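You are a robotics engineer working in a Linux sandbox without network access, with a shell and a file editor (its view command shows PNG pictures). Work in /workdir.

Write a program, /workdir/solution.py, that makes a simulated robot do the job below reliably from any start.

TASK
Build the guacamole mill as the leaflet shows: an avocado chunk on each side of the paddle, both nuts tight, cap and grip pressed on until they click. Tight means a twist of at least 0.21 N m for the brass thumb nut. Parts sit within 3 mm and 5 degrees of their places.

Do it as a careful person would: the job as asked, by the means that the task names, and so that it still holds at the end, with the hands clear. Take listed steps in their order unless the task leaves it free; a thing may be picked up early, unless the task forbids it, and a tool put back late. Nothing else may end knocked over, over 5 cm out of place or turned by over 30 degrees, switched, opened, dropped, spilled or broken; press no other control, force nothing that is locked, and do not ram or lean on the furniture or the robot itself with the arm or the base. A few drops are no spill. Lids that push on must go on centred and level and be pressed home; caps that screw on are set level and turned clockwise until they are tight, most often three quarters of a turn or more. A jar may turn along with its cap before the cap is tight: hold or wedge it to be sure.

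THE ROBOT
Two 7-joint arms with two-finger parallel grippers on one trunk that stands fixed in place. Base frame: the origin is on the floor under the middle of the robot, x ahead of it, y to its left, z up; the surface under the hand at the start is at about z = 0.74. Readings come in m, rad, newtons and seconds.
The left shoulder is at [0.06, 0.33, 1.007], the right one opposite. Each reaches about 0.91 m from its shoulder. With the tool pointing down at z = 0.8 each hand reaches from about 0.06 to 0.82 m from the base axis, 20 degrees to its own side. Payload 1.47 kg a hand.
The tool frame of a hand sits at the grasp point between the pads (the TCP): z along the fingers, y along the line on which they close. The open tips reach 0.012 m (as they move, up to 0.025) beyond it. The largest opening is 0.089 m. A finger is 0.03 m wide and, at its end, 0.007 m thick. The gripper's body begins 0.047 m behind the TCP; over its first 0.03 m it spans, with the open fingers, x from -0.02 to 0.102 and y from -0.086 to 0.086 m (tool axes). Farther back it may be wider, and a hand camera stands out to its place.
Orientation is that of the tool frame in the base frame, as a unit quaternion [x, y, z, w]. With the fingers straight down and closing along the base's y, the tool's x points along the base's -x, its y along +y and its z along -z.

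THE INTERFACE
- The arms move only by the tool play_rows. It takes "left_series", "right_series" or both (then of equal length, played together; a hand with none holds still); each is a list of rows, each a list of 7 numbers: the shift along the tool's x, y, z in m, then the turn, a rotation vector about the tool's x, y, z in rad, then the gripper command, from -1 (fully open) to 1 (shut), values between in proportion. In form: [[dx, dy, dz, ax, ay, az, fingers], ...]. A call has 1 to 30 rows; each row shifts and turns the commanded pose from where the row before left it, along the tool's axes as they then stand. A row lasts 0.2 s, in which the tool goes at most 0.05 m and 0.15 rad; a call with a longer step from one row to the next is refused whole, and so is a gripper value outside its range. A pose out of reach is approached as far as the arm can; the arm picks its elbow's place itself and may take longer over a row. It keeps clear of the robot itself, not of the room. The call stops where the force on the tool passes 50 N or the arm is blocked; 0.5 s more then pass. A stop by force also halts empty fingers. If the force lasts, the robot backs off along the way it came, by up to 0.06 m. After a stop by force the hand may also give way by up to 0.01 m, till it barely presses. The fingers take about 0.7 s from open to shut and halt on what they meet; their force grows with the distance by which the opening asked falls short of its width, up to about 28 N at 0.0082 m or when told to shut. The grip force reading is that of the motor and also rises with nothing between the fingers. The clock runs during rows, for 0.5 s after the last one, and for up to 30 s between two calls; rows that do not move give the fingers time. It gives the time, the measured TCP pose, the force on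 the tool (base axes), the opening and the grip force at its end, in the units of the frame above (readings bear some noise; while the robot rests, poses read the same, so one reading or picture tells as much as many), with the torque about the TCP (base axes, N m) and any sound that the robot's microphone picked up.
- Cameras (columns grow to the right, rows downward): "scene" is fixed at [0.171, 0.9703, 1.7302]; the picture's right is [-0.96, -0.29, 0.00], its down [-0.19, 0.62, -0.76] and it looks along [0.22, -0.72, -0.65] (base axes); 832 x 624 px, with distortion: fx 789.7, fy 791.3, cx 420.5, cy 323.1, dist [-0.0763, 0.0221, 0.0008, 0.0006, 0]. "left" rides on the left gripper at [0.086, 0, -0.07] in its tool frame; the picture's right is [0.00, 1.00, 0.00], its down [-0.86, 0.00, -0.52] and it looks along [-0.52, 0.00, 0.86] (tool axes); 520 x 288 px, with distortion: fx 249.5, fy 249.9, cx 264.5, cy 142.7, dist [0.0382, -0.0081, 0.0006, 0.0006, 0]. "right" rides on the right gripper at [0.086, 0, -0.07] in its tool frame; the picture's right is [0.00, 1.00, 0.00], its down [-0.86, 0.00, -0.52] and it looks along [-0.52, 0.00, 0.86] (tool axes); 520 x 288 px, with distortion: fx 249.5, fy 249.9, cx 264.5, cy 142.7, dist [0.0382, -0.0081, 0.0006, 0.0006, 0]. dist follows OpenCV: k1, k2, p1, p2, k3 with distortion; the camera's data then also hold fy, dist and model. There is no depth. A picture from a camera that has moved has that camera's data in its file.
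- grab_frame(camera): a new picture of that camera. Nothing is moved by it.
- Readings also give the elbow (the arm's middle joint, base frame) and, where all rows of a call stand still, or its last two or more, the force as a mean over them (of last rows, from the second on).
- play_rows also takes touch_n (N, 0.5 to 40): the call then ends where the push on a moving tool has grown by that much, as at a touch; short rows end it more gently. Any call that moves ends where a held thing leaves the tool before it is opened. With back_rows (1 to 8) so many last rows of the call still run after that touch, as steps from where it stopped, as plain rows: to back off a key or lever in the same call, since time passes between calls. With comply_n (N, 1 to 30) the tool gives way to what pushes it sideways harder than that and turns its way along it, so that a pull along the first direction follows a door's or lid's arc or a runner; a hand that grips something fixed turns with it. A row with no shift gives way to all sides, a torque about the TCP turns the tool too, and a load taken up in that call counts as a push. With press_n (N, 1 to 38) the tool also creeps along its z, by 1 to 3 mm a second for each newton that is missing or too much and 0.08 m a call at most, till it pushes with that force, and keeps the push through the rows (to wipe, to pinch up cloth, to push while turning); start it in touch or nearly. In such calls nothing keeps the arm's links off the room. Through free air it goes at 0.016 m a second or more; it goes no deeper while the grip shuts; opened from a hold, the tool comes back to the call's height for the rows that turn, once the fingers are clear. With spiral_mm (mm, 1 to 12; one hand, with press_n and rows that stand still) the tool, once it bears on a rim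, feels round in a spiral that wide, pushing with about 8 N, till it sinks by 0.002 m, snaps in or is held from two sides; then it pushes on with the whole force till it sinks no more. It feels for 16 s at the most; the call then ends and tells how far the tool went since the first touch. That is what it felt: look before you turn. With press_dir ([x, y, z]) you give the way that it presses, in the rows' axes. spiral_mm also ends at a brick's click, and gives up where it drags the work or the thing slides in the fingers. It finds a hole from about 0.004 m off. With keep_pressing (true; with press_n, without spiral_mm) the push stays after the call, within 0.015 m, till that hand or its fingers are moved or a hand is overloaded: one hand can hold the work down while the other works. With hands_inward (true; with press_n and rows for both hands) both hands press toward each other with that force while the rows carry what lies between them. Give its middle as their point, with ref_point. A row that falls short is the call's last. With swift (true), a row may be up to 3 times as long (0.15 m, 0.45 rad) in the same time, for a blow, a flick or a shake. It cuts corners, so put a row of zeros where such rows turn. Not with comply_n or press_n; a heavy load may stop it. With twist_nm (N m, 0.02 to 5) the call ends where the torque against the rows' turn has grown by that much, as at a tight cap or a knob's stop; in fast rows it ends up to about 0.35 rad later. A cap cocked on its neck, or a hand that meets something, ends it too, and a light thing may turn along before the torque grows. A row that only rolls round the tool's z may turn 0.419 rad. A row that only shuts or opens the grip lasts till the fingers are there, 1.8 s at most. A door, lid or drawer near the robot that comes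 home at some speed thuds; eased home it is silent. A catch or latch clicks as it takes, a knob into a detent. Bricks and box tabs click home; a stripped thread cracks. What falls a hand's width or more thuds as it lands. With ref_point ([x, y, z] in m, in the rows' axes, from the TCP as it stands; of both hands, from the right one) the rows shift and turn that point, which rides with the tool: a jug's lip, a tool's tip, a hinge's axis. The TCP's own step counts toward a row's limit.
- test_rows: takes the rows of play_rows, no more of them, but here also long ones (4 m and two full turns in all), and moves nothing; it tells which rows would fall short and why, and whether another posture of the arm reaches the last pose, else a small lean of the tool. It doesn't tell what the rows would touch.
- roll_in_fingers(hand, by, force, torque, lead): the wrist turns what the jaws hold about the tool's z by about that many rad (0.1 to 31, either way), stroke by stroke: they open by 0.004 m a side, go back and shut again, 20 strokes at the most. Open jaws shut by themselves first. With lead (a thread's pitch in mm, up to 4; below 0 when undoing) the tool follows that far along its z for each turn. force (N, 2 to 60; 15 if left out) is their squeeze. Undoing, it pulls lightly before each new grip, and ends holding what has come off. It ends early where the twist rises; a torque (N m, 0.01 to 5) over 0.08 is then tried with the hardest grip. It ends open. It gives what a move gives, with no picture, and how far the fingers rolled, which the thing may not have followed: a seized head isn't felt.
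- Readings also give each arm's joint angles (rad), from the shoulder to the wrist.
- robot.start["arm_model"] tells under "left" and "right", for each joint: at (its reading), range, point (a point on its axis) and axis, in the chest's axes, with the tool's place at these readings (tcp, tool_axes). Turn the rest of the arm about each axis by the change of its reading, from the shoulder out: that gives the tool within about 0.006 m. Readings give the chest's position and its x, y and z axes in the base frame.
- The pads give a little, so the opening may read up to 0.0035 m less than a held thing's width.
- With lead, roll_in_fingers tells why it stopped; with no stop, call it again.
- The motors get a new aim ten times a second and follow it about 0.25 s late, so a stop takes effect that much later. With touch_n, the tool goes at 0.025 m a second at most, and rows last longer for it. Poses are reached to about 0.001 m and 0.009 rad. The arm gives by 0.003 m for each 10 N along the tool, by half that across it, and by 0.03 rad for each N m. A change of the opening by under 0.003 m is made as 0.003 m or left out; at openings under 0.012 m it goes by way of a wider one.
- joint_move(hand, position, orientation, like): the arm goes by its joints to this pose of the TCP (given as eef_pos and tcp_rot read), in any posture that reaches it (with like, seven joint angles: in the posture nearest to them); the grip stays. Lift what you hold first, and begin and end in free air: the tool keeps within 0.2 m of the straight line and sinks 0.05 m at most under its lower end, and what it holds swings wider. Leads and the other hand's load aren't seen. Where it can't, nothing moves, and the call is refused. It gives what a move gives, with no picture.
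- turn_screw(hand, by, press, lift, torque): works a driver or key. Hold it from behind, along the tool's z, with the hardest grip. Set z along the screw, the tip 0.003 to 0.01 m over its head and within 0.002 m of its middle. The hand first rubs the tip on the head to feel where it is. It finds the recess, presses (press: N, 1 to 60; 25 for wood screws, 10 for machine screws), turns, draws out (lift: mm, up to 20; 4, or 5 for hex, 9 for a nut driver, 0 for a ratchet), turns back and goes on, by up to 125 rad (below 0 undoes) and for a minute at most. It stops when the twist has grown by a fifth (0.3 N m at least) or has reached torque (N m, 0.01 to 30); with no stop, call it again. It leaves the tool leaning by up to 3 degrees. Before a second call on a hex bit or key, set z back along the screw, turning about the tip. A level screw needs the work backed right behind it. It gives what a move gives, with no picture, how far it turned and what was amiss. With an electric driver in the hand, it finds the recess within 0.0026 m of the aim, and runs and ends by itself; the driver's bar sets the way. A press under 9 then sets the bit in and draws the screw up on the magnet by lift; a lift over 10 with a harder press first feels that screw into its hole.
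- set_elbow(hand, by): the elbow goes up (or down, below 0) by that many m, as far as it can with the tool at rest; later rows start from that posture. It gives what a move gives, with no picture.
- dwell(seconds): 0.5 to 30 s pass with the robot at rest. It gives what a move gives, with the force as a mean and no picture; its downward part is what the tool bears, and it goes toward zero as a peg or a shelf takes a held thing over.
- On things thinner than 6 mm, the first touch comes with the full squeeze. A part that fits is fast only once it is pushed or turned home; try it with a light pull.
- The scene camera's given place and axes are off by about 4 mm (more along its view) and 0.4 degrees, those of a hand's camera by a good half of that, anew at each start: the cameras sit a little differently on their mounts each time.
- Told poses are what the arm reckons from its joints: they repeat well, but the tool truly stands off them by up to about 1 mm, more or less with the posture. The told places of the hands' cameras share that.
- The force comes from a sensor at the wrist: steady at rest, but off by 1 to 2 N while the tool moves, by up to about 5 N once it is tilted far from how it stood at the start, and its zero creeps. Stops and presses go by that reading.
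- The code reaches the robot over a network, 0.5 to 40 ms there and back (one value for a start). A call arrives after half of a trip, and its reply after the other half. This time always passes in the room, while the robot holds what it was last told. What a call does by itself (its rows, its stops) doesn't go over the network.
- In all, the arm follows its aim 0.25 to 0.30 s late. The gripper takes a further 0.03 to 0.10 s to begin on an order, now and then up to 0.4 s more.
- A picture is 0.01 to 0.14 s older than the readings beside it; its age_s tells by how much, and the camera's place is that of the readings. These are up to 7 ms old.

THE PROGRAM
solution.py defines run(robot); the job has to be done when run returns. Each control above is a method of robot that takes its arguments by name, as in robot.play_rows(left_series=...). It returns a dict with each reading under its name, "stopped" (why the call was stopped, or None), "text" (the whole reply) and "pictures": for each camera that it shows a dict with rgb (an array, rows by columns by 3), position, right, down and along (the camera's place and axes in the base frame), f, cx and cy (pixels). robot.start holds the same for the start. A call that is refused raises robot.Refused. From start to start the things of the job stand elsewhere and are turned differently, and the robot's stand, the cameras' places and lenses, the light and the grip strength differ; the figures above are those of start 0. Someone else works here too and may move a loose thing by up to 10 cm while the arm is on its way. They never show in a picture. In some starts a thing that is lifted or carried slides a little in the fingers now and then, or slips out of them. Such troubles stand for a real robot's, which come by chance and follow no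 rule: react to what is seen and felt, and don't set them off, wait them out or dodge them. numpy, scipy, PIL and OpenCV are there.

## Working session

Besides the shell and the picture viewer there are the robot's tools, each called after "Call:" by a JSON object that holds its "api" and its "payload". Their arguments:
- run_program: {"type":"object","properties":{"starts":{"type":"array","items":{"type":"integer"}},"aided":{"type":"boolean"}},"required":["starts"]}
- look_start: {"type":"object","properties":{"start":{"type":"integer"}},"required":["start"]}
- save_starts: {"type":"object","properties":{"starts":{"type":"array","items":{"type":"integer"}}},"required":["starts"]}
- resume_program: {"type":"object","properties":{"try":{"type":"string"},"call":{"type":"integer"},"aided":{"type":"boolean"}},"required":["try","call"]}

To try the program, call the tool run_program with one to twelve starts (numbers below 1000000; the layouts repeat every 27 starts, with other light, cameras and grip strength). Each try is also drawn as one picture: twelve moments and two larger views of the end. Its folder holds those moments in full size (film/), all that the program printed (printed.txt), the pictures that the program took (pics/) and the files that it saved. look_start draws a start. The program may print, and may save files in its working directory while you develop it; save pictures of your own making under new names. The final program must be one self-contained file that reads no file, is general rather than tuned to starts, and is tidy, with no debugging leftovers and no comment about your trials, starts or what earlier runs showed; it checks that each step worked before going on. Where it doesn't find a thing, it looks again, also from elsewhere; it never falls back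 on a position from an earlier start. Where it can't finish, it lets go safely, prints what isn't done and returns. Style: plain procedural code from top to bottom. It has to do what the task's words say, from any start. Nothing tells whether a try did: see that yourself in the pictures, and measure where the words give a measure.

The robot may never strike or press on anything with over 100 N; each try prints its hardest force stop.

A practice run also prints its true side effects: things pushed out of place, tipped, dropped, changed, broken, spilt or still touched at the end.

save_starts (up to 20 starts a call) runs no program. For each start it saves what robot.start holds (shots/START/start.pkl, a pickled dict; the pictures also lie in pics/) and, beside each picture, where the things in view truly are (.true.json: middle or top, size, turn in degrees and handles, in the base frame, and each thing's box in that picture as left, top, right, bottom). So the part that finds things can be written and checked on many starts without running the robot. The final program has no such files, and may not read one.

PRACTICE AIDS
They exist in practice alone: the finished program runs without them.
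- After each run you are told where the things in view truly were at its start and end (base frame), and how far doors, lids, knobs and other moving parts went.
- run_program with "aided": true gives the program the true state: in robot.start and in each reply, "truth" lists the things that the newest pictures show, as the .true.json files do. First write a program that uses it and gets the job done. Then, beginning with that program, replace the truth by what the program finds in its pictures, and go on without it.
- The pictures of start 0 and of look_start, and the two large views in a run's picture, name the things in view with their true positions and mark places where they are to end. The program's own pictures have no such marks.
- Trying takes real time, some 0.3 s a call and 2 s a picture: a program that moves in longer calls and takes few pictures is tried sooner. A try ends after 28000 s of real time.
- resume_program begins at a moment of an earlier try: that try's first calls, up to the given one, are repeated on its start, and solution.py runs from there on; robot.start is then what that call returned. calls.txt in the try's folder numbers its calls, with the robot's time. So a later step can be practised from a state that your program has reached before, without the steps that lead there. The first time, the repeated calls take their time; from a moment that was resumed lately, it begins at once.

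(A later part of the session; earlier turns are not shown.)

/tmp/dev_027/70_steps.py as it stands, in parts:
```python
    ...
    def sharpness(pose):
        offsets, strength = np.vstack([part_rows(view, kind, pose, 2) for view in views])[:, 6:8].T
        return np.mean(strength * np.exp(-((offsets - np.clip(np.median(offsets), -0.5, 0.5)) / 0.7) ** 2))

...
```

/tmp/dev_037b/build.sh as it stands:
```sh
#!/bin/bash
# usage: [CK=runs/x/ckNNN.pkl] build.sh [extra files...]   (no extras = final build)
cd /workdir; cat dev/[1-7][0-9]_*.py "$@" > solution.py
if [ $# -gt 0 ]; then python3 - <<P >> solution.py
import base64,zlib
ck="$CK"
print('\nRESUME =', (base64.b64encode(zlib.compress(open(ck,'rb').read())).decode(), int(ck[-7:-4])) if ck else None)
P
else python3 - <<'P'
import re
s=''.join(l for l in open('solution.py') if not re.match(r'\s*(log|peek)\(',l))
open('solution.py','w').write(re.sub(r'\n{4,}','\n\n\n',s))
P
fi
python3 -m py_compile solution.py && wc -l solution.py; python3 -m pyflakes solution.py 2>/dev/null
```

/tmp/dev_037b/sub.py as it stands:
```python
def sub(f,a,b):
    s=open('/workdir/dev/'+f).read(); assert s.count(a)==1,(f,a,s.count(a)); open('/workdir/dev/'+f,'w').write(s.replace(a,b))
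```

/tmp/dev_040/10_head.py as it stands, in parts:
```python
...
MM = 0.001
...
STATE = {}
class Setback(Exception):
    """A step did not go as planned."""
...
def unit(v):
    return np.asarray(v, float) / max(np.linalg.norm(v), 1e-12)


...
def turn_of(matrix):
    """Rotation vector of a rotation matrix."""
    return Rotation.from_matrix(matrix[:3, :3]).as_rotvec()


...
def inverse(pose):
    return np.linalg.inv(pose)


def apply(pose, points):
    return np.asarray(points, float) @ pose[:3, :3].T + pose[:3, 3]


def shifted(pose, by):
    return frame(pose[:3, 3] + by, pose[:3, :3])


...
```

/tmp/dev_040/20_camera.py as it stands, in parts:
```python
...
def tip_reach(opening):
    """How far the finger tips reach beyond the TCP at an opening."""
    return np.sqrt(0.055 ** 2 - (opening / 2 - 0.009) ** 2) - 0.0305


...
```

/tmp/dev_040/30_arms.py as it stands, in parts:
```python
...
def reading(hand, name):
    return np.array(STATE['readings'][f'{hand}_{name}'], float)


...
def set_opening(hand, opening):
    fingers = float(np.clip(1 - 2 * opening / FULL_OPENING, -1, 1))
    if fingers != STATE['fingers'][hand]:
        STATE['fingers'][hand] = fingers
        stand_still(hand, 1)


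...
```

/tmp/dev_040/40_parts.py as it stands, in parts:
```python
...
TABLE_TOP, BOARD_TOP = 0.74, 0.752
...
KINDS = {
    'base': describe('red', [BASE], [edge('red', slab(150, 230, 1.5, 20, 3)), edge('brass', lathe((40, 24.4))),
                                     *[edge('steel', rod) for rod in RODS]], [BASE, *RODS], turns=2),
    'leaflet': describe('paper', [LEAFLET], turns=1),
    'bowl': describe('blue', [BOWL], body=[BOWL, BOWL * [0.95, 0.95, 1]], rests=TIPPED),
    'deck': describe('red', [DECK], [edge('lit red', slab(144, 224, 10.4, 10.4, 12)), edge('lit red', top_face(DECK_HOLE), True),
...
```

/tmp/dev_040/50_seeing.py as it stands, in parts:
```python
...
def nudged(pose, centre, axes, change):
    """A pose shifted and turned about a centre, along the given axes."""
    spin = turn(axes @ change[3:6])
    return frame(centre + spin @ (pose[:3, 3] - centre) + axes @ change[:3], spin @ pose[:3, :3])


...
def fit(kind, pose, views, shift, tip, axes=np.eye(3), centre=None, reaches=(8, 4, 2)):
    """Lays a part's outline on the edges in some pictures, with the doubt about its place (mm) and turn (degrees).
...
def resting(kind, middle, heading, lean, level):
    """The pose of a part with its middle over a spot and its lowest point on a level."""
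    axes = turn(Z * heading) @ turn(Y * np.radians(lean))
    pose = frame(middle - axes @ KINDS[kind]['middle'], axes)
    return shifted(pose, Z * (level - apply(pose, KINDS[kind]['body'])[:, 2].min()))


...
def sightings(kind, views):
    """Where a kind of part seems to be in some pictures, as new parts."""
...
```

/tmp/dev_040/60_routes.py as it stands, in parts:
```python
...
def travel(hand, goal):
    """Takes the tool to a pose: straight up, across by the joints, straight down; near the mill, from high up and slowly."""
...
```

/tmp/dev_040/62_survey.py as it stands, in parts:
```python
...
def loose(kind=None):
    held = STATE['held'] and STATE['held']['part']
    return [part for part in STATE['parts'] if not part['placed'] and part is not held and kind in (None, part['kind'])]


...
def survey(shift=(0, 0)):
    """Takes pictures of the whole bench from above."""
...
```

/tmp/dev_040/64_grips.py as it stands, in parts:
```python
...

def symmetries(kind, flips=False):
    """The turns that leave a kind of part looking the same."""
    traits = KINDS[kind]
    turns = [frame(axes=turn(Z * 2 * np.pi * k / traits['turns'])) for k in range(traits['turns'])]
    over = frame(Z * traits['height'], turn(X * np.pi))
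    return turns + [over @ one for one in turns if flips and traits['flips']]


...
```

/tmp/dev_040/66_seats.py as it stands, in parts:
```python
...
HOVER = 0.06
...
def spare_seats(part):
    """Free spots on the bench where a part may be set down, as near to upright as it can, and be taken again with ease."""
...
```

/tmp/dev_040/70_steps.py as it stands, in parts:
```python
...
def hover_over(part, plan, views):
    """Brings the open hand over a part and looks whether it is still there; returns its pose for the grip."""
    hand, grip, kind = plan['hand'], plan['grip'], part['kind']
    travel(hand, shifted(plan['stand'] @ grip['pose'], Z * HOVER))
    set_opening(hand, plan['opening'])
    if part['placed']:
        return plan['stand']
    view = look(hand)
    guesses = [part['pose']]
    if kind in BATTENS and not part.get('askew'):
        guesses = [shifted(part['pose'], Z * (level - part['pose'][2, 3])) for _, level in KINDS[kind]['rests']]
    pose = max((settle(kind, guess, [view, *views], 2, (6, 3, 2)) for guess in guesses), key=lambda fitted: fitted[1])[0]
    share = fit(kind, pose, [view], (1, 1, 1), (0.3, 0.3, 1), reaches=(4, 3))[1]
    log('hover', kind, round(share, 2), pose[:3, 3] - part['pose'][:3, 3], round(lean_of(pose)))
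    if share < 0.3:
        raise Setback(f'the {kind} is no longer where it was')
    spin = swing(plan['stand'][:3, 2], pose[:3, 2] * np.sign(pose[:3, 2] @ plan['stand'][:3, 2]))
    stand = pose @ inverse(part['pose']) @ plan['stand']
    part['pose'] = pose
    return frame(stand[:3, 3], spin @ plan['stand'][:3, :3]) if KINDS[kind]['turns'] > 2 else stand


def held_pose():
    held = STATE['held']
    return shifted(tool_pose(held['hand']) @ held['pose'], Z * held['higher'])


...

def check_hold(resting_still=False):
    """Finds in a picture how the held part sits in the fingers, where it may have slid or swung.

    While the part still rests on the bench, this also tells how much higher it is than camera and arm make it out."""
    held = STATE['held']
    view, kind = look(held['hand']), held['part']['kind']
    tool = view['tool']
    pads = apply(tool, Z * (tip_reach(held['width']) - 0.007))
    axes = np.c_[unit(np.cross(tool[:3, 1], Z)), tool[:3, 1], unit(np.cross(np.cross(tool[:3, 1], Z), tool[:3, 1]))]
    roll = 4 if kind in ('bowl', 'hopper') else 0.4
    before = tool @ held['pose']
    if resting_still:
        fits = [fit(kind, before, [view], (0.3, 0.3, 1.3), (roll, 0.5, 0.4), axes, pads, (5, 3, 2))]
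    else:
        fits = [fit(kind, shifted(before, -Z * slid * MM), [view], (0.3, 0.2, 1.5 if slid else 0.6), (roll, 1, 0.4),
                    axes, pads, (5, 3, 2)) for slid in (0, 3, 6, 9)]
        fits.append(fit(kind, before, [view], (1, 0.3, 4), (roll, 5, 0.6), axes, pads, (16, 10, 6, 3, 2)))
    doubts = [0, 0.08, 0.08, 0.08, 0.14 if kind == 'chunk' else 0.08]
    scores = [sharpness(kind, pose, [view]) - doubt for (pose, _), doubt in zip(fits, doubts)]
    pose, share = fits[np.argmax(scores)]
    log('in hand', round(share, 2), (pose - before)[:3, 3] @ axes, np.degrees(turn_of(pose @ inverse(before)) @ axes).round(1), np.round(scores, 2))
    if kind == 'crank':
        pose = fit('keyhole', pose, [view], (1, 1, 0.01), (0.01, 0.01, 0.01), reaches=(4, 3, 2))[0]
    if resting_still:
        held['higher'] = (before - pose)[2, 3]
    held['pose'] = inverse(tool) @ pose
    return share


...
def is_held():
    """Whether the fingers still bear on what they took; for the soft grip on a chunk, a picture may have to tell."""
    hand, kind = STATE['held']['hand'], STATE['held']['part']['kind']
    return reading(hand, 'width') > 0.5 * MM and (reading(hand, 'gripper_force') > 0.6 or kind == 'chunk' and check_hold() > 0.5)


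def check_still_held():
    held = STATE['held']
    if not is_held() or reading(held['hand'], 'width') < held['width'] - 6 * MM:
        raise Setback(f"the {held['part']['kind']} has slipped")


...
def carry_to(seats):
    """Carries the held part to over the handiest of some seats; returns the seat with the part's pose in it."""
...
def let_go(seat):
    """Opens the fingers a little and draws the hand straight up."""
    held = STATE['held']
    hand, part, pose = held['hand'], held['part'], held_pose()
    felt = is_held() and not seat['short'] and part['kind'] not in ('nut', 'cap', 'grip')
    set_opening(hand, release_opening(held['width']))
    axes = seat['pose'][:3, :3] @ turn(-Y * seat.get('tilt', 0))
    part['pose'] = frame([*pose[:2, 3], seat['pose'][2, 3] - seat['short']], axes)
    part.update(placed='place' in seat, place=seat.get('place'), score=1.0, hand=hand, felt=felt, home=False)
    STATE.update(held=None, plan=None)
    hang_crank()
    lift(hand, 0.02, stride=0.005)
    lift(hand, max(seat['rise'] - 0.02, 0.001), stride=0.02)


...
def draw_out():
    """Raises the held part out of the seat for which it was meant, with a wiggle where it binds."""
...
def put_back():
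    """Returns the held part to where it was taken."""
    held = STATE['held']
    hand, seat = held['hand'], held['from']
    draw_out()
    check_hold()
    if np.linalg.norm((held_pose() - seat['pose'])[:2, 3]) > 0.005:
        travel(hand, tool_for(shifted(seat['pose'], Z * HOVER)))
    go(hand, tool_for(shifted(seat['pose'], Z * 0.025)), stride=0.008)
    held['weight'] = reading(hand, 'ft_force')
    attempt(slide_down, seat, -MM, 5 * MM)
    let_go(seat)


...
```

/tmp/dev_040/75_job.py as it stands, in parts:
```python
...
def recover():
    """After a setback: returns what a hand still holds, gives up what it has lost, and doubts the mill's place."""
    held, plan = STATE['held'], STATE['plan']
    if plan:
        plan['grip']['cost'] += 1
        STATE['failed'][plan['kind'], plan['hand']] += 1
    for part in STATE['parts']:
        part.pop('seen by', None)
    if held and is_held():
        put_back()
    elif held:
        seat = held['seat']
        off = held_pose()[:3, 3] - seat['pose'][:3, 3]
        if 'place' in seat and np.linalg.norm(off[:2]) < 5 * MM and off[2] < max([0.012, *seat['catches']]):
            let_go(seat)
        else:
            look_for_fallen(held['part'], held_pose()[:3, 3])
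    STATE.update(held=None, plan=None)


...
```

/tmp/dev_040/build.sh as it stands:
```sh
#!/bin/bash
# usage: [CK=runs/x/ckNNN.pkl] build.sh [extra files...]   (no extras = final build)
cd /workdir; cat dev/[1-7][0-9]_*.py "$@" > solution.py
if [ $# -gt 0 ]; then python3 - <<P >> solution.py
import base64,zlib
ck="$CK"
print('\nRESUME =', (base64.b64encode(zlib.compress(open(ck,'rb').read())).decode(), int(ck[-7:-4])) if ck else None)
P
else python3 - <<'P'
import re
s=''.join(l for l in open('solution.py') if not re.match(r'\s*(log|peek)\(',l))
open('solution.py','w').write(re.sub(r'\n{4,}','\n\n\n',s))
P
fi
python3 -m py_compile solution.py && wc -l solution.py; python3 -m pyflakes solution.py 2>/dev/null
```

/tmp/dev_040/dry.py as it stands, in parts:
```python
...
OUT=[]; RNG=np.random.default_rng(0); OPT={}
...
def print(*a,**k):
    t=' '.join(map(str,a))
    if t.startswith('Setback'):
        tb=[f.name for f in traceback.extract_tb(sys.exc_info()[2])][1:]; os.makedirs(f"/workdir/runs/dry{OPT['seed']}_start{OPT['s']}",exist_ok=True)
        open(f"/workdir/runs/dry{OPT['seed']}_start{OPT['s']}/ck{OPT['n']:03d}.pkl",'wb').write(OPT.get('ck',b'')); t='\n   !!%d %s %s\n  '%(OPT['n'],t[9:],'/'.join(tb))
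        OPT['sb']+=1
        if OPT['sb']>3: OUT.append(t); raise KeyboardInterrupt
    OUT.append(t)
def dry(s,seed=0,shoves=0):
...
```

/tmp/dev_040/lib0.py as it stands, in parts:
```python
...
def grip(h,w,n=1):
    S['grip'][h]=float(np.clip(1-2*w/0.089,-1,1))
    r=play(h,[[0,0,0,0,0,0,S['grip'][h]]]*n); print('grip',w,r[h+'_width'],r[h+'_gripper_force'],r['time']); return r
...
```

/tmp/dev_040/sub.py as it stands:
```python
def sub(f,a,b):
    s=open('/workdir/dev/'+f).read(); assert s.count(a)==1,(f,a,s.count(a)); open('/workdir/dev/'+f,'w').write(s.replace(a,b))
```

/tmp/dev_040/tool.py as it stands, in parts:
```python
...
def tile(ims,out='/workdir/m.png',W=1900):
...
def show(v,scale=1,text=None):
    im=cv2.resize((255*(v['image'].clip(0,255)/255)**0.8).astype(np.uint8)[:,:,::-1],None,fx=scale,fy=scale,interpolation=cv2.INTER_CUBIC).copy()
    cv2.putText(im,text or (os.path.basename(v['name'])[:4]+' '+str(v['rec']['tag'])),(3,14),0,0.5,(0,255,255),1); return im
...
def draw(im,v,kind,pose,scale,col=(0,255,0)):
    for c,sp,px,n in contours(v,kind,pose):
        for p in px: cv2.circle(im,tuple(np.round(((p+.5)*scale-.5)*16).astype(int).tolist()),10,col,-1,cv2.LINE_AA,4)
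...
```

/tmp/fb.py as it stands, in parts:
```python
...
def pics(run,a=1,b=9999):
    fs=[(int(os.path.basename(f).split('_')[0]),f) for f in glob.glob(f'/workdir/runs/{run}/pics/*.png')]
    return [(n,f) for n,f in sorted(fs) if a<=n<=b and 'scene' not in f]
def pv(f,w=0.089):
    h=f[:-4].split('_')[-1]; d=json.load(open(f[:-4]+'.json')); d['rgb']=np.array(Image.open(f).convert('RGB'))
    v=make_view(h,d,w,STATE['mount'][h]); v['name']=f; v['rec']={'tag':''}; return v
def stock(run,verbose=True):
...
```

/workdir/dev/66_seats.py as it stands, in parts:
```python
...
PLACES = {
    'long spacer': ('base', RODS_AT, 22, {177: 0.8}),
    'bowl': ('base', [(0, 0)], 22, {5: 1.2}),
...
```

```bash
cd /workdir && export OMP_NUM_THREADS=1 && cat > /tmp/e1.py <<'E'
exec(open('/workdir/dev/sub.py').read())
sub('70_steps.py', '''def check_hold(resting_still=False):''', '''def swung_far(kind, pose, view, axes, pads):
    """The fit of a held part that shows best if it has swung far between the pads from a pose."""
    guesses = [nudged(pose, pads, axes, [0, 0, 0, 0, angle, 0]) for angle in np.radians([-42, -28, -14, 14, 28, 42])]
    guesses = [fit(kind, guess, [view], (3, 0.3, 3), (0.4, 7, 0.6), axes, pads, (10, 6, 3))[0] for guess in guesses]
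    fits = [fit(kind, guess, [view], (2, 0.3, 2), (0.4, 4, 0.6), axes, pads, (4, 3, 2)) for guess in guesses]
    return max(fits, key=lambda fitted: sharpness(kind, fitted[0], [view]))


def check_hold(resting_still=False):''')
sub('70_steps.py', '''    pose, share = fits[np.argmax(scores)]
''', '''    pose, share = fits[np.argmax(scores)]
    if share < 0.45 and not resting_still and kind not in ('chunk', 'bowl', 'hopper'):
        swung = swung_far(kind, before, view, axes, pads)
        if swung[1] > 0.55 and sharpness(kind, swung[0], [view]) > max(scores) + 0.22:
            pose, share = swung
''')
sub('70_steps.py', '''def check_still_held():
    held = STATE['held']
    if not is_held() or reading(held['hand'], 'width') < held['width'] - 6 * MM:
        raise Setback(f"the {held['part']['kind']} has slipped")
''', '''def is_held_as_taken():
    """Whether the fingers bear on something as wide as what they took, and not on a rod that it has left behind."""
    return is_held() and reading(STATE['held']['hand'], 'width') > STATE['held']['width'] - 6 * MM


def check_still_held():
    if not is_held_as_taken():
        raise Setback(f"the {STATE['held']['part']['kind']} has slipped")
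''')
sub('70_steps.py', "    felt = is_held() and not seat['short']", "    felt = is_held_as_taken() and not seat['short']")
sub('70_steps.py', '''    travel(hand, shifted(plan['stand'] @ grip['pose'], Z * HOVER))
    set_opening(hand, plan['opening'])
''', '''    if reading(hand, 'width') > plan['opening'] + 3 * MM:
        set_opening(hand, plan['opening'])
    travel(hand, shifted(plan['stand'] @ grip['pose'], Z * HOVER))
    set_opening(hand, plan['opening'])
''')
sub('75_job.py', '''    if held and is_held():
        put_back()
    elif held:
        seat = held['seat']
        off = held_pose()[:3, 3] - seat['pose'][:3, 3]
        if 'place' in seat and np.linalg.norm(off[:2]) < 5 * MM and off[2] < max([0.012, *seat['catches']]):
            let_go(seat)
''', '''    if held:
        seat = held['seat']
        off = held_pose()[:3, 3] - seat['pose'][:3, 3]
        in_mill = 'place' in seat and np.linalg.norm(off[:2]) < 8 * MM and off[2] < max([0.012, *seat['catches']])
        if is_held_as_taken() if in_mill else is_held():
            put_back()
        elif in_mill:
            let_go(seat)
''')
E
python3 /tmp/e1.py; grep -n -A16 "^def set_opening" dev/30_arms.py; grep -n -A22 "^def play" dev/30_arms.py; grep -n -A16 "^def command" dev/30_arms.py
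cat > /tmp/q3.py <<'E'
exec(open('/tmp/fb.py').read())
ims=[]
def test(view,name):
    global look
    held=STATE['held']; kind=held['part']['kind']; before=view['tool']@held['pose']
    look=lambda h:view
    sh=check_hold(); after=view['tool']@held['pose']
    tool=view['tool']; pads = apply(tool, Z * (tip_reach(held['width']) - 0.007))
    axes = np.c_[unit(np.cross(tool[:3, 1], Z)), tool[:3, 1], unit(np.cross(np.cross(tool[:3, 1], Z), tool[:3, 1]))]
    sw=swung_far(kind,before,view,axes,pads)
    print(name,kind,round(sh,2),np.degrees(turn_of(after@inverse(before))@axes).round(1),'| swung',round(sw[1],2),round(sharpness(kind,sw[0],[view]),2),np.degrees(turn_of(sw[0]@inverse(before))@axes).round(1))
    for q in (before,sw[0]):
        im=show(view,1.5); draw(im,view,kind,q,1.5); ims.append(im[40:,270:520])
run='040_start434'; stock(run,False); P=dict(pics(run))
v0,v1,v2=pv(P[501],0.04),pv(P[506],0.017),pv(P[512],0.017); kind='short spacer'
p=max(sightings(kind,[v0]),key=lambda p:p['score']); pose=fit(kind,p['pose'],[v1],(1,1,1),(1,1,1),reaches=(5,3,2))[0]
STATE['held']={'hand':'right','part':p,'width':0.02,'pose':inverse(v1['tool'])@pose,'higher':0}
test(v2,'434')
for run,n in (('031_start271',418),('032_start312',836),('033_start350',726),('031_start279',169),('033_start329',709),('033_start338',641)):
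    test(at(run,n),run)
tile(ims)
E
python3 /tmp/q3.py
```

```text
126:def set_opening(hand, opening):
127-    fingers = float(np.clip(1 - 2 * opening / FULL_OPENING, -1, 1))
128-    if fingers != STATE['fingers'][hand]:
129-        STATE['fingers'][hand] = fingers
130-        stand_still(hand, 1)
131-
132-
133-def swing_to(hand, goal, angles):
134-    """Takes the tool to a pose by the arm's joints, or, where that is refused, by rows along the same way."""
135-    try:
136-        stopped = command('joint_move', hand=hand, position=goal[:3, 3].tolist(),
137-                          orientation=Rotation.from_matrix(goal[:3, :3]).as_quat().tolist(),
138-                          like=np.clip(angles, -2.95, [3.1] * 6 + [2.95]).tolist())['stopped']
139-    except Setback:
140-        now = reading(hand, 'joint angles')
141-        path = arm_frames(hand, np.linspace(now, angles, int(np.abs(angles - now).max() / 0.09) + 2))[0]
142-        return go(hand, *path[1:-1], goal)
81:def play(hand, rows, **options):
82-    """Plays rows; returns why they were stopped, or None."""
83-    for first in range(0, len(rows), 30):
84-        stopped = command('play_rows', **{f'{hand}_series': rows[first:first + 30]}, **options)['stopped']
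85-        if stopped:
86-            return stopped
87-    return None
88-
89-
90-def note_aim(hand, goal, stopped):
91-    """Keeps the commanded pose, from which the next rows count."""
92-    astray = np.linalg.norm(tool_pose(hand)[:3, 3] - goal[:3, 3]) > 0.01
93-    STATE['aim'][hand] = tool_pose(hand) if stopped or astray else goal
94-
95-
96-def move(hand, *goals, stride=0.025, **options):
97-    """Takes the tool in straight lines through some poses; returns why it was stopped, or None."""
98-    path = [STATE['aim'][hand], *goals]
99-    stopped = play(hand, [row for start, end in zip(path, goals)
100-                          for row in rows_between(start, end, STATE['fingers'][hand], stride)], **options)
101-    note_aim(hand, goals[-1], stopped)
102-    return stopped
103-
5:def command(name, **arguments):
6-    """Calls one of the robot's controls and keeps its readings."""
7-    try:
8-        reply = getattr(STATE['robot'], name)(**arguments)
9-    except STATE['robot'].Refused as refusal:
10-        raise Setback(f'the robot refused a call: {refusal}') from refusal
11-    STATE['readings'].update(reply)
12-    STATE['heard'] += reply.get('heard') or ''
13-    return reply
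14-
15-
16-def reading(hand, name):
17-    return np.array(STATE['readings'][f'{hand}_{name}'], float)
18-
19-
20-def tool_pose(hand):
21-    return frame(reading(hand, 'eef_pos'), Rotation.from_quat(reading(hand, 'tcp_rot')).as_matrix())
434 short spacer 0.95 [ -0.1 -35.4  -0.3] | swung 0.95 0.82 [ -0.1 -35.4  -0.3]
031_start271 bridge 0.7 [  0.1 -14.6   0.5] | swung 0.7 0.57 [  0.1 -14.6   0.5]
032_start312 grip 0.6 [ -0.1 -24.7   0.1] | swung 0.6 0.38 [ -0.1 -24.7   0.1]
033_start350 grip 0.38 [0.  2.1 0. ] | swung 0.51 0.37 [-0.1 37.5  0. ]
031_start279 deck 0.39 [ 0.3 -9.8 -0.9] | swung 0.43 0.32 [ 0.3 -9.  -0.8]
033_start329 cap 0.41 [ 0. -0. -0.] | swung 0.52 0.38 [ -0.  -17.4  -0.2]
033_start338 crank 0.34 [ 0.  -0.6  0.1] | swung 0.53 0.41 [0.1 8.4 0. ]
```

View /workdir/m.png

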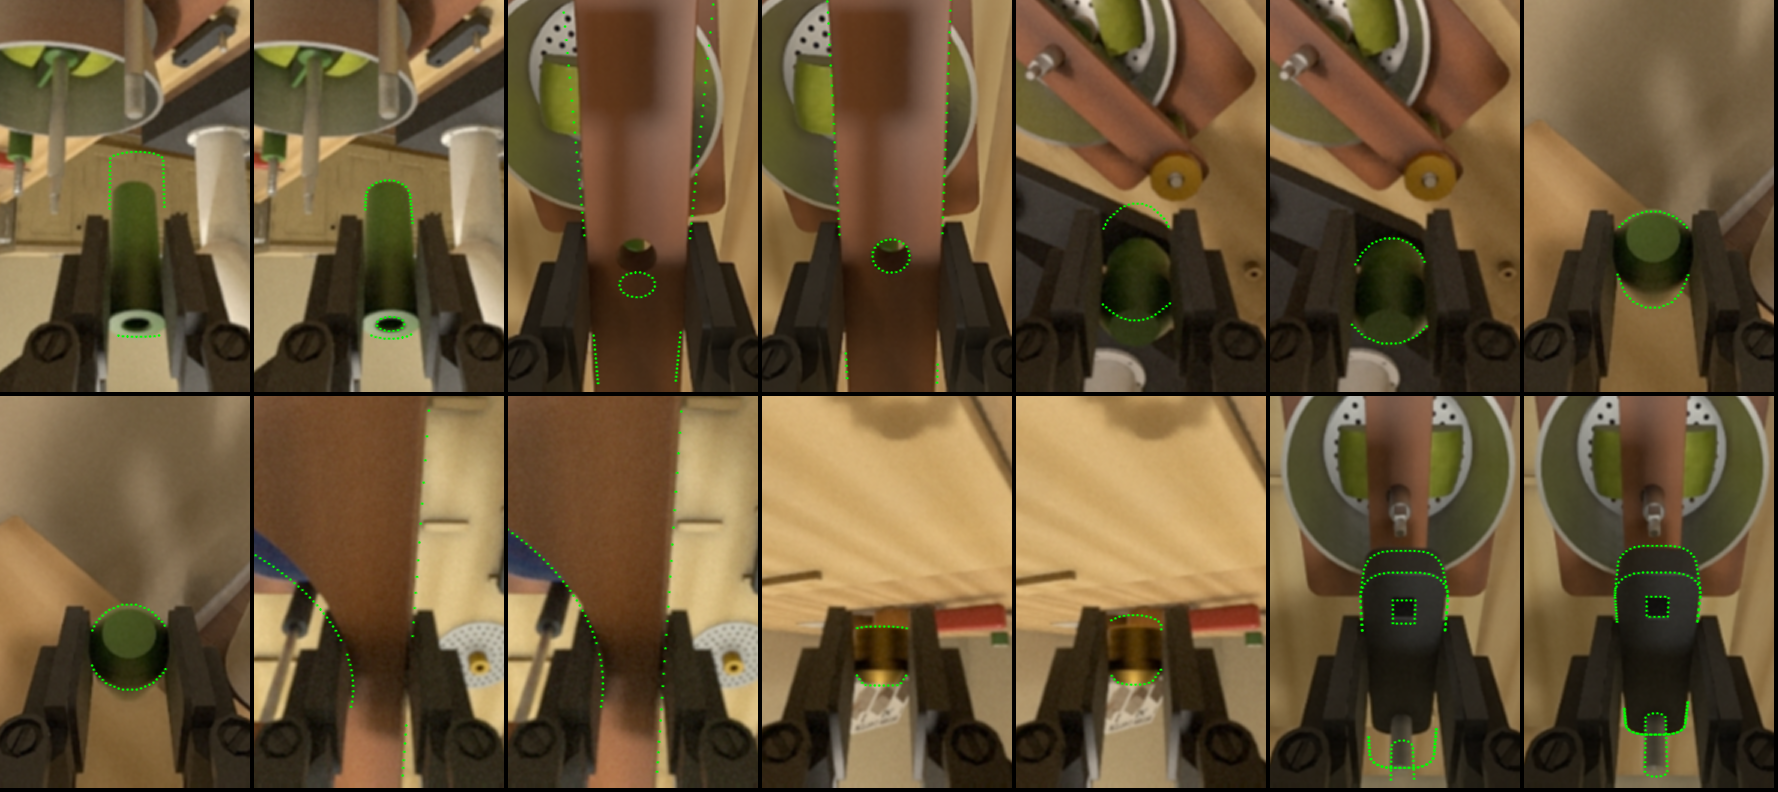

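```bash
cd /workdir && export OMP_NUM_THREADS=1 && cat > /tmp/e2.py <<'E'
exec(open('/workdir/dev/sub.py').read())
sub('70_steps.py', '''    """Returns the held part to where it was taken."""
    held = STATE['held']
    hand, seat = held['hand'], held['from']
    draw_out()
    check_hold()
    if np.linalg.norm((held_pose() - seat['pose'])[:2, 3]) > 0.005:
''', '''    """Returns the held part to where it was taken; one that has swung far in the fingers may need a roomier spot."""
    held = STATE['held']
    hand, seat = held['hand'], held['from']
    draw_out()
    check_hold()
    if np.linalg.norm(turn_of(held['pose'] @ STATE['plan']['grip']['pose'])) > 0.3:
        held['part']['pose'] = held_pose()
        seat = carry_to([{**seat, 'cost': 0}, *spare_seats(held['part'])])
    elif np.linalg.norm((held_pose() - seat['pose'])[:2, 3]) > 0.005:
''')
E
python3 /tmp/e2.py; cat dev/dry.py; ls runs/040_start447/pics | grep png | sort -n | tail -42 | tr '\n' ' '; python3 /tmp/p415.py 040_start447 700 830 0.6
```

```text
# kinematic dry run of the whole job with perfect sight:  dry.py layout[:seed[:shove]] ...
exec(open('/workdir/dev/tool.py').read())
import time,copy,traceback
COSTS=[(g,g['cost']) for G in (GRIPS,ROUGH_GRIPS) for L in G.values() for g in L]
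OUT=[]; RNG=np.random.default_rng(0); OPT={}
def real_scene(run):
    run,*at_ck=run.split('@')
    L=open(f'/workdir/runs/{run}/log.txt').read(); import re
    m=re.search(r'surveyed checkpoint (\d+)',L) or re.search(r'checkpoint (\d+)',L)
    d=pickle.load(open(f'/workdir/runs/{run}/ck{int((at_ck or m.groups())[0]):03d}.pkl','rb'))
    STATE['bench'],STATE['battens'],STATE['parts']=d['bench'],d['battens'],d['parts']
    _,x,y,h=eval(open('/workdir/dev/leaflets.txt').read())[OPT['s']]; placed('leaflet')[0]['pose']=STATE['bench']@frame([x,y,TABLE_TOP-BOARD_TOP],turn(Z*np.radians(h)))
    for p in loose():
        if p['score']<=SURE: OUT.append('(weak %s)'%p['kind'])
        p['score']=1; p.pop('askew',None)
        if OPT['seed']: p['pose']=shifted(p['pose'],[*RNG.normal(0,0.0006,2),0])
    if len(at_ck)>1:
        p=loose(at_ck[1])[0]; tree=cKDTree(obstacles(p)[:,:2])
        while 1:
            c=apply(STATE['bench'],[RNG.uniform(-.22,.2),RNG.uniform(-.48,.2),0])
            p['pose']=resting(p['kind'],c,RNG.uniform(0,7),int(at_ck[2]),float(ground(c)))
            if p['kind']=='paddle': p['pose']=p['pose']@frame(axes=turn(Z*0.19*RNG.choice([-1,1])))
            if tree.query(body_of(p)[:,:2])[0].min()>0.004 and abs(off_board(c))>0.016 and np.abs(apply(inverse(STATE['bench']),c)[:2]/[.09,.13]).max()>1: break
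        OUT.append('[at %s]'%apply(inverse(STATE['bench']),c).round(2)[:2])
    for k in PLACES:
        while sum(p['kind']==k for p in STATE['parts'])<KINDS[k]['count']:
            OUT.append('(no %s)'%k); q={'kind':k,'pose':resting(k,apply(STATE['bench'],[-0.15,-0.25,0]),0,0,BOARD_TOP),'placed':False,'score':1}; STATE['parts'].append(q); shove(q,0.05,0.3)
def scene(s):
    if OPT.get('run'): return real_scene(OPT['run'])
    P=[]; T=alltruth(s)
    STATE['bench']=[true_pose(t)[1] for t in T if t['name']=='mill base'][0]; STATE['bench'][2,3]=BOARD_TOP
    if STATE['bench'][0,0]<0: STATE['bench']=STATE['bench']@frame(axes=turn(Z*np.pi))
    for t in T:
        k,p=true_pose(t)
        if k=='leaflet' or any(q['kind']==k and np.linalg.norm(middle_of(q)[:2]-t['centre'][:2])<0.008 for q in P): continue
        if k=='base': p=STATE['bench'].copy()
        elif 80<t['tilt']<100: p=resting(k,np.array(t['centre']),np.radians(t['yaw']+180*RNG.integers(2)),90,float(ground(np.array(t['centre']))))
        elif t['tilt']>1:
            C=[resting(k,np.array(t['centre']),h,t['tilt'],TABLE_TOP) for h in np.arange(24)*np.pi/12]
            p=min(C,key=lambda c:-off_board(apply(c,KINDS[k]['middle']+Z*0.05)))
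        else: p[2,3]=min([0.752,0.761,0.74],key=lambda z:abs(z-p[2,3]))
        if k!='base' and OPT['seed']: p=shifted(p,[*RNG.normal(0,0.0005,2),0])
        P.append({'kind':k,'pose':p,'placed':k=='base','score':1})
    STATE['parts']=P
    for p in P:
        length, spots = BATTENS.get(p['kind'], (0, ()))
        STATE['battens'] += [apply(shifted(p['pose'], Z * (BOARD_TOP - p['pose'][2, 3])), slab(length, 12, 0, 9, y=y, spacing=3)) for y in spots]
    P.append({'kind':'leaflet','pose':STATE['bench']@frame([0.17,0.02,-0.012]),'placed':True,'score':1})
    for k in PLACES:
        while sum(p['kind']==k for p in P)<KINDS[k]['count']:
            OUT.append('(no %s)'%k); q={'kind':k,'pose':resting(k,apply(STATE['bench'],[-0.15,-0.25,0]),0,0,BOARD_TOP),'placed':False,'score':1}; P.append(q); shove(q,0.05,0.3)
def shove(part,lo=0.05,hi=0.1):
    group=[p for p in STATE['parts'] if p['placed'] and p['kind']!='leaflet'] if part['placed'] else [part]
    tree=cKDTree(np.vstack([apply(STATE['bench'],FIXTURES),*STATE['battens']*(part['kind'] not in BATTENS),*[body_of(p) for p in STATE['parts'] if not any(p is g for g in group)]]))
    for _ in range(200):
        a=RNG.uniform(0,7); c=middle_of(part); new=nudged(part['pose'],c,np.eye(3),[*(RNG.uniform(lo,hi)*np.array([np.cos(a),np.sin(a)])),0,0,0,RNG.uniform(-.4,.4)])
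        ch=new@inverse(part['pose']); pts=np.vstack([apply(ch,body_of(g)) for g in group])
        if tree.query(pts)[0].min()>0.008 and off_board(apply(new,KINDS[part['kind']]['middle']))<-0.03:
            for g in group: g['pose']=ch@g['pose']
            if part['kind'] in BATTENS and not part['placed']: part['pose'][2,3]=BOARD_TOP+0.009
            OUT.append('[shove %s %s]'%(part['kind'],(1000*(new-inverse(ch)@new)[:2,3]).astype(int))); return
class Dry(Fake):
    def __init__(s,n):
        Fake.__init__(s,n); s.q={h:np.array(s.start[h+'_joint angles']) for h in HANDS}; s.w={h:0.089 for h in HANDS}
        s.pose={h:frame(s.start[h+'_eef_pos'],Rotation.from_quat(s.start[h+'_tcp_rot']).as_matrix()) for h in HANDS}
    def to(s,h,pose,near):
        q,_=postures(h,[pose],np.array(near)); miss=np.linalg.norm(arm_frames(h,q)[0][0,:3,3]-pose[:3,3])
        if miss>0.003: OUT.append('(miss %.3f)'%miss)
        s.q[h],s.pose[h]=q[0],pose
        return {'stopped':None,h+'_eef_pos':pose[:3,3],h+'_tcp_rot':Rotation.from_matrix(pose[:3,:3]).as_quat(),h+'_joint angles':q[0],h+'_width':s.w[h],h+'_gripper_force':20}
    def play_rows(s,left_series=None,right_series=None,**o):
        h='left' if left_series else 'right'; pose=s.pose[h]
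        for r in left_series or right_series: pose=pose@frame(r[:3],turn(r[3:6]))
        s.w[h]=max((1-r[6])/2*0.089,STATE['plan']['grip']['width'] if STATE['plan'] and STATE['plan']['hand']==h else 0)
        return s.to(h,pose,s.q[h])
    def joint_move(s,hand,position,orientation,like): return s.to(hand,frame(position,Rotation.from_quat(orientation).as_matrix()),like)
def calibrate(*a): return CAMERA_MOUNT
def look(hand): return {'hand':hand,'tool':tool_pose(hand)}
def notice(*a,**k): pass
def sharpest_rest(kind,spot,views): return min(loose(kind),key=lambda p:np.linalg.norm(middle_of(p)-spot))['pose']
def right_way_round(part,views): return part['pose']
def fit(kind,pose,*a,**k): return pose,1.0
def settle(kind,pose,*a,**k): return pose,1-min(abs(p['pose'][2,3]-pose[2,3]) for p in loose(kind))
def check_hold(**k): return 1.0
def measure(part,view): part['seen by']=view['hand']; return 1.0
def lower_into(seat): go(STATE['held']['hand'],tool_for(seat['pose'])); OUT[-1]+='@%d'%(seat['short']*1000) if seat['short'] else ''
def slide_down(seat,*a): go(STATE['held']['hand'],tool_for(seat['pose']))
def fasten(seat): STATE['held']['part']['fast']=STATE['held']['part']['kind'] in ('nut','cap')
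def clicked(): return True
def seen_at(kind,spot,views): return min(loose(kind),key=lambda p:np.linalg.norm(middle_of(p)-spot))
def rather_askew(kind,spot,views,part): return part
def take_stock():
    scene(OPT['s'])
    swing_to('left', PARKED['left'], postures('left', [PARKED['left']])[0][0]); g=overhead([0.5,-0.08,1.22],np.pi/2); swing_to('right',g,postures('right',[g])[0][0]); survey()
_take=take
def take(part,plan,views=()):
    OUT.append('%s%s:%s%.1f'%('' if 'place' in plan['seats'][0] else '>',part['kind'][:3],plan['hand'][0],plan['cost'])); _take(part,plan,views)
def checkpoint(kind):
    OPT['n']+=1
    if os.environ.get('STOP')==kind: raise KeyboardInterrupt
    d={k:v for k,v in STATE.items() if k!='robot'}; d['readings']={k:v for k,v in STATE['readings'].items() if k not in ('pictures','truth','text')}; d['start']={}
    if OPT['n'] in OPT['shoves']:
        L=[p for p in loose(kind) if p['kind']!='paddle' and not is_tipped(p['pose']) and off_board(middle_of(p))<0]; shove(L[0] if L and RNG.random()<0.6 else placed('base')[0])
    OPT['ck']=pickle.dumps(d)
def print(*a,**k):
    t=' '.join(map(str,a))
    if t.startswith('Setback'):
        tb=[f.name for f in traceback.extract_tb(sys.exc_info()[2])][1:]; os.makedirs(f"/workdir/runs/dry{OPT['seed']}_start{OPT['s']}",exist_ok=True)
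        open(f"/workdir/runs/dry{OPT['seed']}_start{OPT['s']}/ck{OPT['n']:03d}.pkl",'wb').write(OPT.get('ck',b'')); t='\n   !!%d %s %s\n  '%(OPT['n'],t[9:],'/'.join(tb))
        OPT['sb']+=1
        if OPT['sb']>3: OUT.append(t); raise KeyboardInterrupt
    OUT.append(t)
def dry(s,seed=0,shoves=0):
    global RNG
    OPT['run']=None
    if not str(s).isdigit(): OPT['run']=s; s=int(s.split('start')[1].split('@')[0])%27
    s,seed,shoves=int(s),int(seed),int(shoves)
    RNG=np.random.default_rng(s+100*seed); OUT.clear(); STATE.clear(); STATE['wood']={}; OPT.update(s=s,seed=seed,n=0,sb=0,shoves=set(RNG.integers(1,30,shoves)))
    for g,c in COSTS: g['cost']=c
    t0=time.time()
    try: run(Dry(s))
    except KeyboardInterrupt: OUT.append('GIVEN UP')
    except Exception: OUT.append(traceback.format_exc())
    sys.stdout.write('%d:%d %.0fs %s\n'%(s,seed,time.time()-t0,' '.join(OUT))); sys.stdout.flush()
if __name__=='__main__':
    for a in sys.argv[1:]: dry(*a.split(':'))
555_right.png 561_right.png 584_right.png 587_right.png 589_right.png 592_right.png 597_right.png 603_right.png 620_right.png 623_right.png 627_right.png 632_right.png 638_right.png 644_right.png 660_right.png 664_right.png 670_right.png 675_right.png 681_right.png 693_right.png 697_right.png 702_right.png 706_right.png 708_right.png 714_right.png 719_right.png 726_right.png 734_right.png 737_right.png 741_right.png 746_right.png 755_right.png 767_right.png 771_left.png 775_left.png 778_left.png 782_left.png 788_left.png 794_left.png 805_left.png 828_right.png 830_right.png 
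```

View /workdir/m.png

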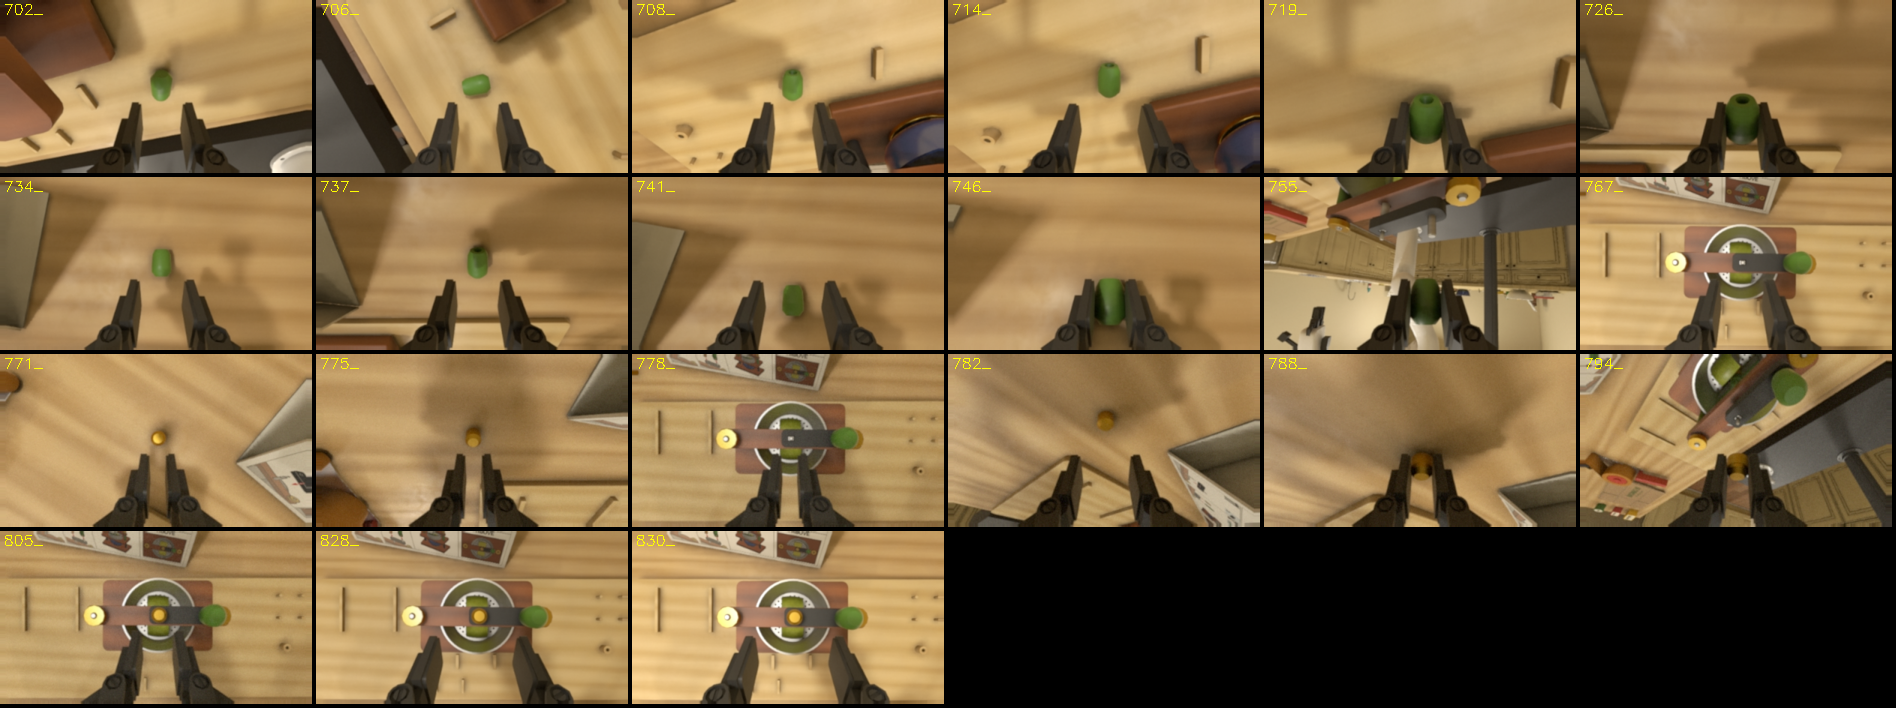

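```bash
cd /workdir && export OMP_NUM_THREADS=1 && cat > /tmp/dry2.py <<'E'
src=open('/workdir/dev/dry.py').read().replace("if __name__=='__main__':","if 0:")
exec(src)
MODE=sys.argv[1]; DONE=set()
_li=lower_into; _cp=checkpoint
def check_hold(resting_still=False):
    H=STATE['held']; k=H['part']['kind']
    if MODE.startswith('swing') and not resting_still and k in ('long spacer','short spacer','grip','bridge','paddle') and k not in DONE and 'place' in H['seat']:
        DONE.add(k); ang={'bridge':0.26,'paddle':0.35}.get(k,0.6)
        pads=Z*(tip_reach(H['width'])-0.007)
        C=[nudged(H['pose'],pads,np.eye(3),[0,0,0,0,a,0]) for a in (ang,-ang)]
        H['pose']=max(C,key=lambda p:apply(p,KINDS[k]['middle'])[2]); H['swung']=True; OUT.append('[swung]')
    return 1.0
def lower_into(seat):
    if MODE=='swingfail' and STATE['held'].pop('swung',0): OPT['sb']=0; raise Setback('injected')
    _li(seat)
def checkpoint(kind):
    if MODE=='wall' and kind=='bridge' and 'w' not in DONE:
        DONE.add('w'); p=loose('bridge')[0]; p['pose']=resting('bridge',np.array([0.511,-0.541,0]),np.radians(-86),0,TABLE_TOP)
        survey(); OUT.append('[bridge at wall]')
    _cp(kind)
dry(*sys.argv[2].split(':'))
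E
(STOP=nut timeout 400 python3 /tmp/dry2.py wall 032_start295 > /tmp/d1.txt 2>&1; timeout 400 python3 /tmp/dry2.py swing 033_start338 > /tmp/d3.txt 2>&1) & timeout 500 python3 /tmp/dry2.py swingfail 031_start272 > /tmp/d2.txt 2>&1; wait; cat /tmp/d1.txt /tmp/d2.txt /tmp/d3.txt
```

```text
25:0 75s lon:r1.3@60 lon:r2.8@60 bow:r0.9 >bri:r6.5 >cap:r0.9 dec:l1.2 hop:l0.8 sie:l2.8 pad:r0.5 chu:r7.1@9 chu:r8.3@16 sho:r1.0@60 sho:r3.1 [bridge at wall] bri:r2.9 GIVEN UP
2:0 159s lon:r1.3 [swung] 
   !!1 injected. advance/put_in/install/lower_into
   lon:r4.1@40 lon:r2.9@60 bow:r0.9 >bri:r2.9 >cap:l2.8 dec:l1.7 hop:l0.8 sie:l2.6 pad:r0.5 [swung] 
   !!16 injected. advance/put_in/install/lower_into
   pad:r1.0 chu:r7.5@9 chu:r6.2@9 sho:r1.0 [swung] 
   !!23 injected. advance/put_in/install/lower_into
   sho:r3.4 sho:r2.5@60 bri:r1.0 [swung] 
   !!28 injected. advance/put_in/install/lower_into
   bri:r2.5 nut:r2.1 >nut:r18.6@5 >nut:r5.6@12 nut:r2.1 cra:r1.1 gri:r3.3 [swung] 
   !!39 injected. advance/put_in/install/lower_into
   gri:r3.9 cap:l2.4 The mill is built.
14:0 177s lon:r1.3 [swung]@20 lon:r3.2 bow:r0.9 >bri:r2.6 dec:l1.1 hop:l0.8 sie:l2.6 pad:r0.5 [swung] chu:r5.7@9 chu:r6.3@9 sho:r1.0 [swung]@20 sho:r1.0@60 bri:r1.0 [swung] nut:r2.5 >nut:r16.1 >nut:r5.2@12 nut:r2.1 cra:r1.1 gri:r3.3 [swung] >cap:r11.2 
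   !!36 no clear route for the right hand. advance/put_in/set_aside/carry_to/travel
   >cap:r12.7@9 cap:l2.7 The mill is built.
```

```bash
cd /workdir && export OMP_NUM_THREADS=1 && sed "s#exec(src)#exec(src.replace(\"exec(open('/workdir/dev/tool.py').read())\",\"exec(open('/workdir/dev/tool.py').read().replace('/workdir/dev/[1-7]','/tmp/dev_040/[1-7]'))\"))#" /tmp/dry2.py > /tmp/dry3.py && (STOP=nut timeout 300 python3 /tmp/dry3.py wall 032_start295 > /tmp/d1.txt 2>&1 &) ; STOP=bridge timeout 300 python3 dev/dry.py 032_start312:1:2; dev/build.sh; python3 -m pyflakes solution.py; diff /tmp/solution_040.py solution.py; awk 'length>130' solution.py | wc -l; sleep 15; cat /tmp/d1.txt
```

```text
15:1 75s lon:r1.3@60 lon:r1.4@60 bow:r0.9 >bri:r2.3 >cap:l1.2 dec:l1.2 hop:l0.8 sie:r3.6 pad:r0.5 chu:r6.9@5 [shove chunk [-24  63]] chu:r5.7@5 [shove base [23 74]] sho:r1.0@60 sho:r4.6@40 GIVEN UP
2347 solution.py
1664a1665,1666
>     if reading(hand, 'width') > plan['opening'] + 3 * MM:
>         set_opening(hand, plan['opening'])
1692a1695,1702
> def swung_far(kind, pose, view, axes, pads):
>     """The fit of a held part that shows best if it has swung far between the pads from a pose."""
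>     guesses = [nudged(pose, pads, axes, [0, 0, 0, 0, angle, 0]) for angle in np.radians([-42, -28, -14, 14, 28, 42])]
>     guesses = [fit(kind, guess, [view], (3, 0.3, 3), (0.4, 7, 0.6), axes, pads, (10, 6, 3))[0] for guess in guesses]
>     fits = [fit(kind, guess, [view], (2, 0.3, 2), (0.4, 4, 0.6), axes, pads, (4, 3, 2)) for guess in guesses]
>     return max(fits, key=lambda fitted: sharpness(kind, fitted[0], [view]))
> 
> 
1712a1723,1726
>     if share < 0.45 and not resting_still and kind not in ('chunk', 'bowl', 'hopper'):
>         swung = swung_far(kind, before, view, axes, pads)
>         if swung[1] > 0.55 and sharpness(kind, swung[0], [view]) > max(scores) + 0.22:
>             pose, share = swung
1771a1786,1790
> def is_held_as_taken():
>     """Whether the fingers bear on something as wide as what they took, and not on a rod that it has left behind."""
>     return is_held() and reading(STATE['held']['hand'], 'width') > STATE['held']['width'] - 6 * MM
> 
> 
1773,1775c1792,1793
<     held = STATE['held']
<     if not is_held() or reading(held['hand'], 'width') < held['width'] - 6 * MM:
<         raise Setback(f"the {held['part']['kind']} has slipped")
---
>     if not is_held_as_taken():
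>         raise Setback(f"the {STATE['held']['part']['kind']} has slipped")
1945c1963
<     felt = is_held() and not seat['short'] and part['kind'] not in ('nut', 'cap', 'grip')
---
>     felt = is_held_as_taken() and not seat['short'] and part['kind'] not in ('nut', 'cap', 'grip')
1979c1997
<     """Returns the held part to where it was taken."""
---
>     """Returns the held part to where it was taken; one that has swung far in the fingers may need a roomier spot."""
1984c2002,2005
<     if np.linalg.norm((held_pose() - seat['pose'])[:2, 3]) > 0.005:
---
>     if np.linalg.norm(turn_of(held['pose'] @ STATE['plan']['grip']['pose'])) > 0.3:
>         held['part']['pose'] = held_pose()
>         seat = carry_to([{**seat, 'cost': 0}, *spare_seats(held['part'])])
>     elif np.linalg.norm((held_pose() - seat['pose'])[:2, 3]) > 0.005:
2276,2278c2297
<     if held and is_held():
<         put_back()
<     elif held:
---
>     if held:
2281c2300,2303
<         if 'place' in seat and np.linalg.norm(off[:2]) < 5 * MM and off[2] < max([0.012, *seat['catches']]):
---
>         in_mill = 'place' in seat and np.linalg.norm(off[:2]) < 8 * MM and off[2] < max([0.012, *seat['catches']])
>         if is_held_as_taken() if in_mill else is_held():
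>             put_back()
>         elif in_mill:
0
25:0 79s lon:r1.3@60 lon:r2.8@60 bow:r0.9 >bri:r6.5 >cap:r0.9 dec:l1.2 hop:l0.8 sie:l2.8 pad:r0.5 chu:r7.1@9 chu:r8.3@16 sho:r1.0@60 sho:r3.1 [bridge at wall] bri:r2.9 
   !!25 no clear route for the right hand. advance/put_in/take/take/seize/hover_over/travel
   bri:r5.1 
   !!26 no clear route for the right hand. advance/put_in/take/take/seize/hover_over/travel
   bri:r13.5 
   !!27 no clear route for the right hand. advance/put_in/take/take/seize/hover_over/travel
   bri:r16.6 
   !!28 no clear route for the right hand. advance/put_in/take/take/seize/hover_over/travel
   GIVEN UP
python3.13: No module named pyflakes
```

```bash
cd /workdir && export OMP_NUM_THREADS=1 && cat > /tmp/e3.py <<'E'
exec(open('/workdir/dev/sub.py').read())
sub('70_steps.py', "not resting_still and kind not in ('chunk', 'bowl', 'hopper'):", "not resting_still and kind in LONG_PARTS:")
sub('64_grips.py', "\n\n\ndef symmetries(", "\n# The parts that are long enough to swing far in the fingers.\nLONG_PARTS = ('long spacer', 'deck', 'paddle', 'short spacer', 'bridge', 'crank', 'grip')\n\n\ndef symmetries(")
E
python3 /tmp/e3.py && dev/build.sh && python3 /tmp/q3.py && python3 - <<'E'
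import ast,builtins,symtable,sys
src=open('/workdir/solution.py').read()
sys.path.insert(0,'/workdir'); import solution
def walk(t):
    for s in t.get_symbols():
        if s.is_global() and s.is_referenced() and not hasattr(solution,s.get_name()) and not hasattr(builtins,s.get_name()): print('undefined',s.get_name(),t.get_name())
    for c in t.get_children(): walk(c)
walk(symtable.symtable(src,'s','exec'))
import re
for n in [x.name for x in ast.parse(src).body if isinstance(x,ast.FunctionDef)]:
    if len(re.findall(r'\b'+n+r'\b',src))<2: print('unused',n)
print('ok')
E
cp solution.py /tmp/solution_041.py; rm -rf /tmp/dev_041; cp -r dev /tmp/dev_041; rm -rf __pycache__
```

```text
2349 solution.py
```

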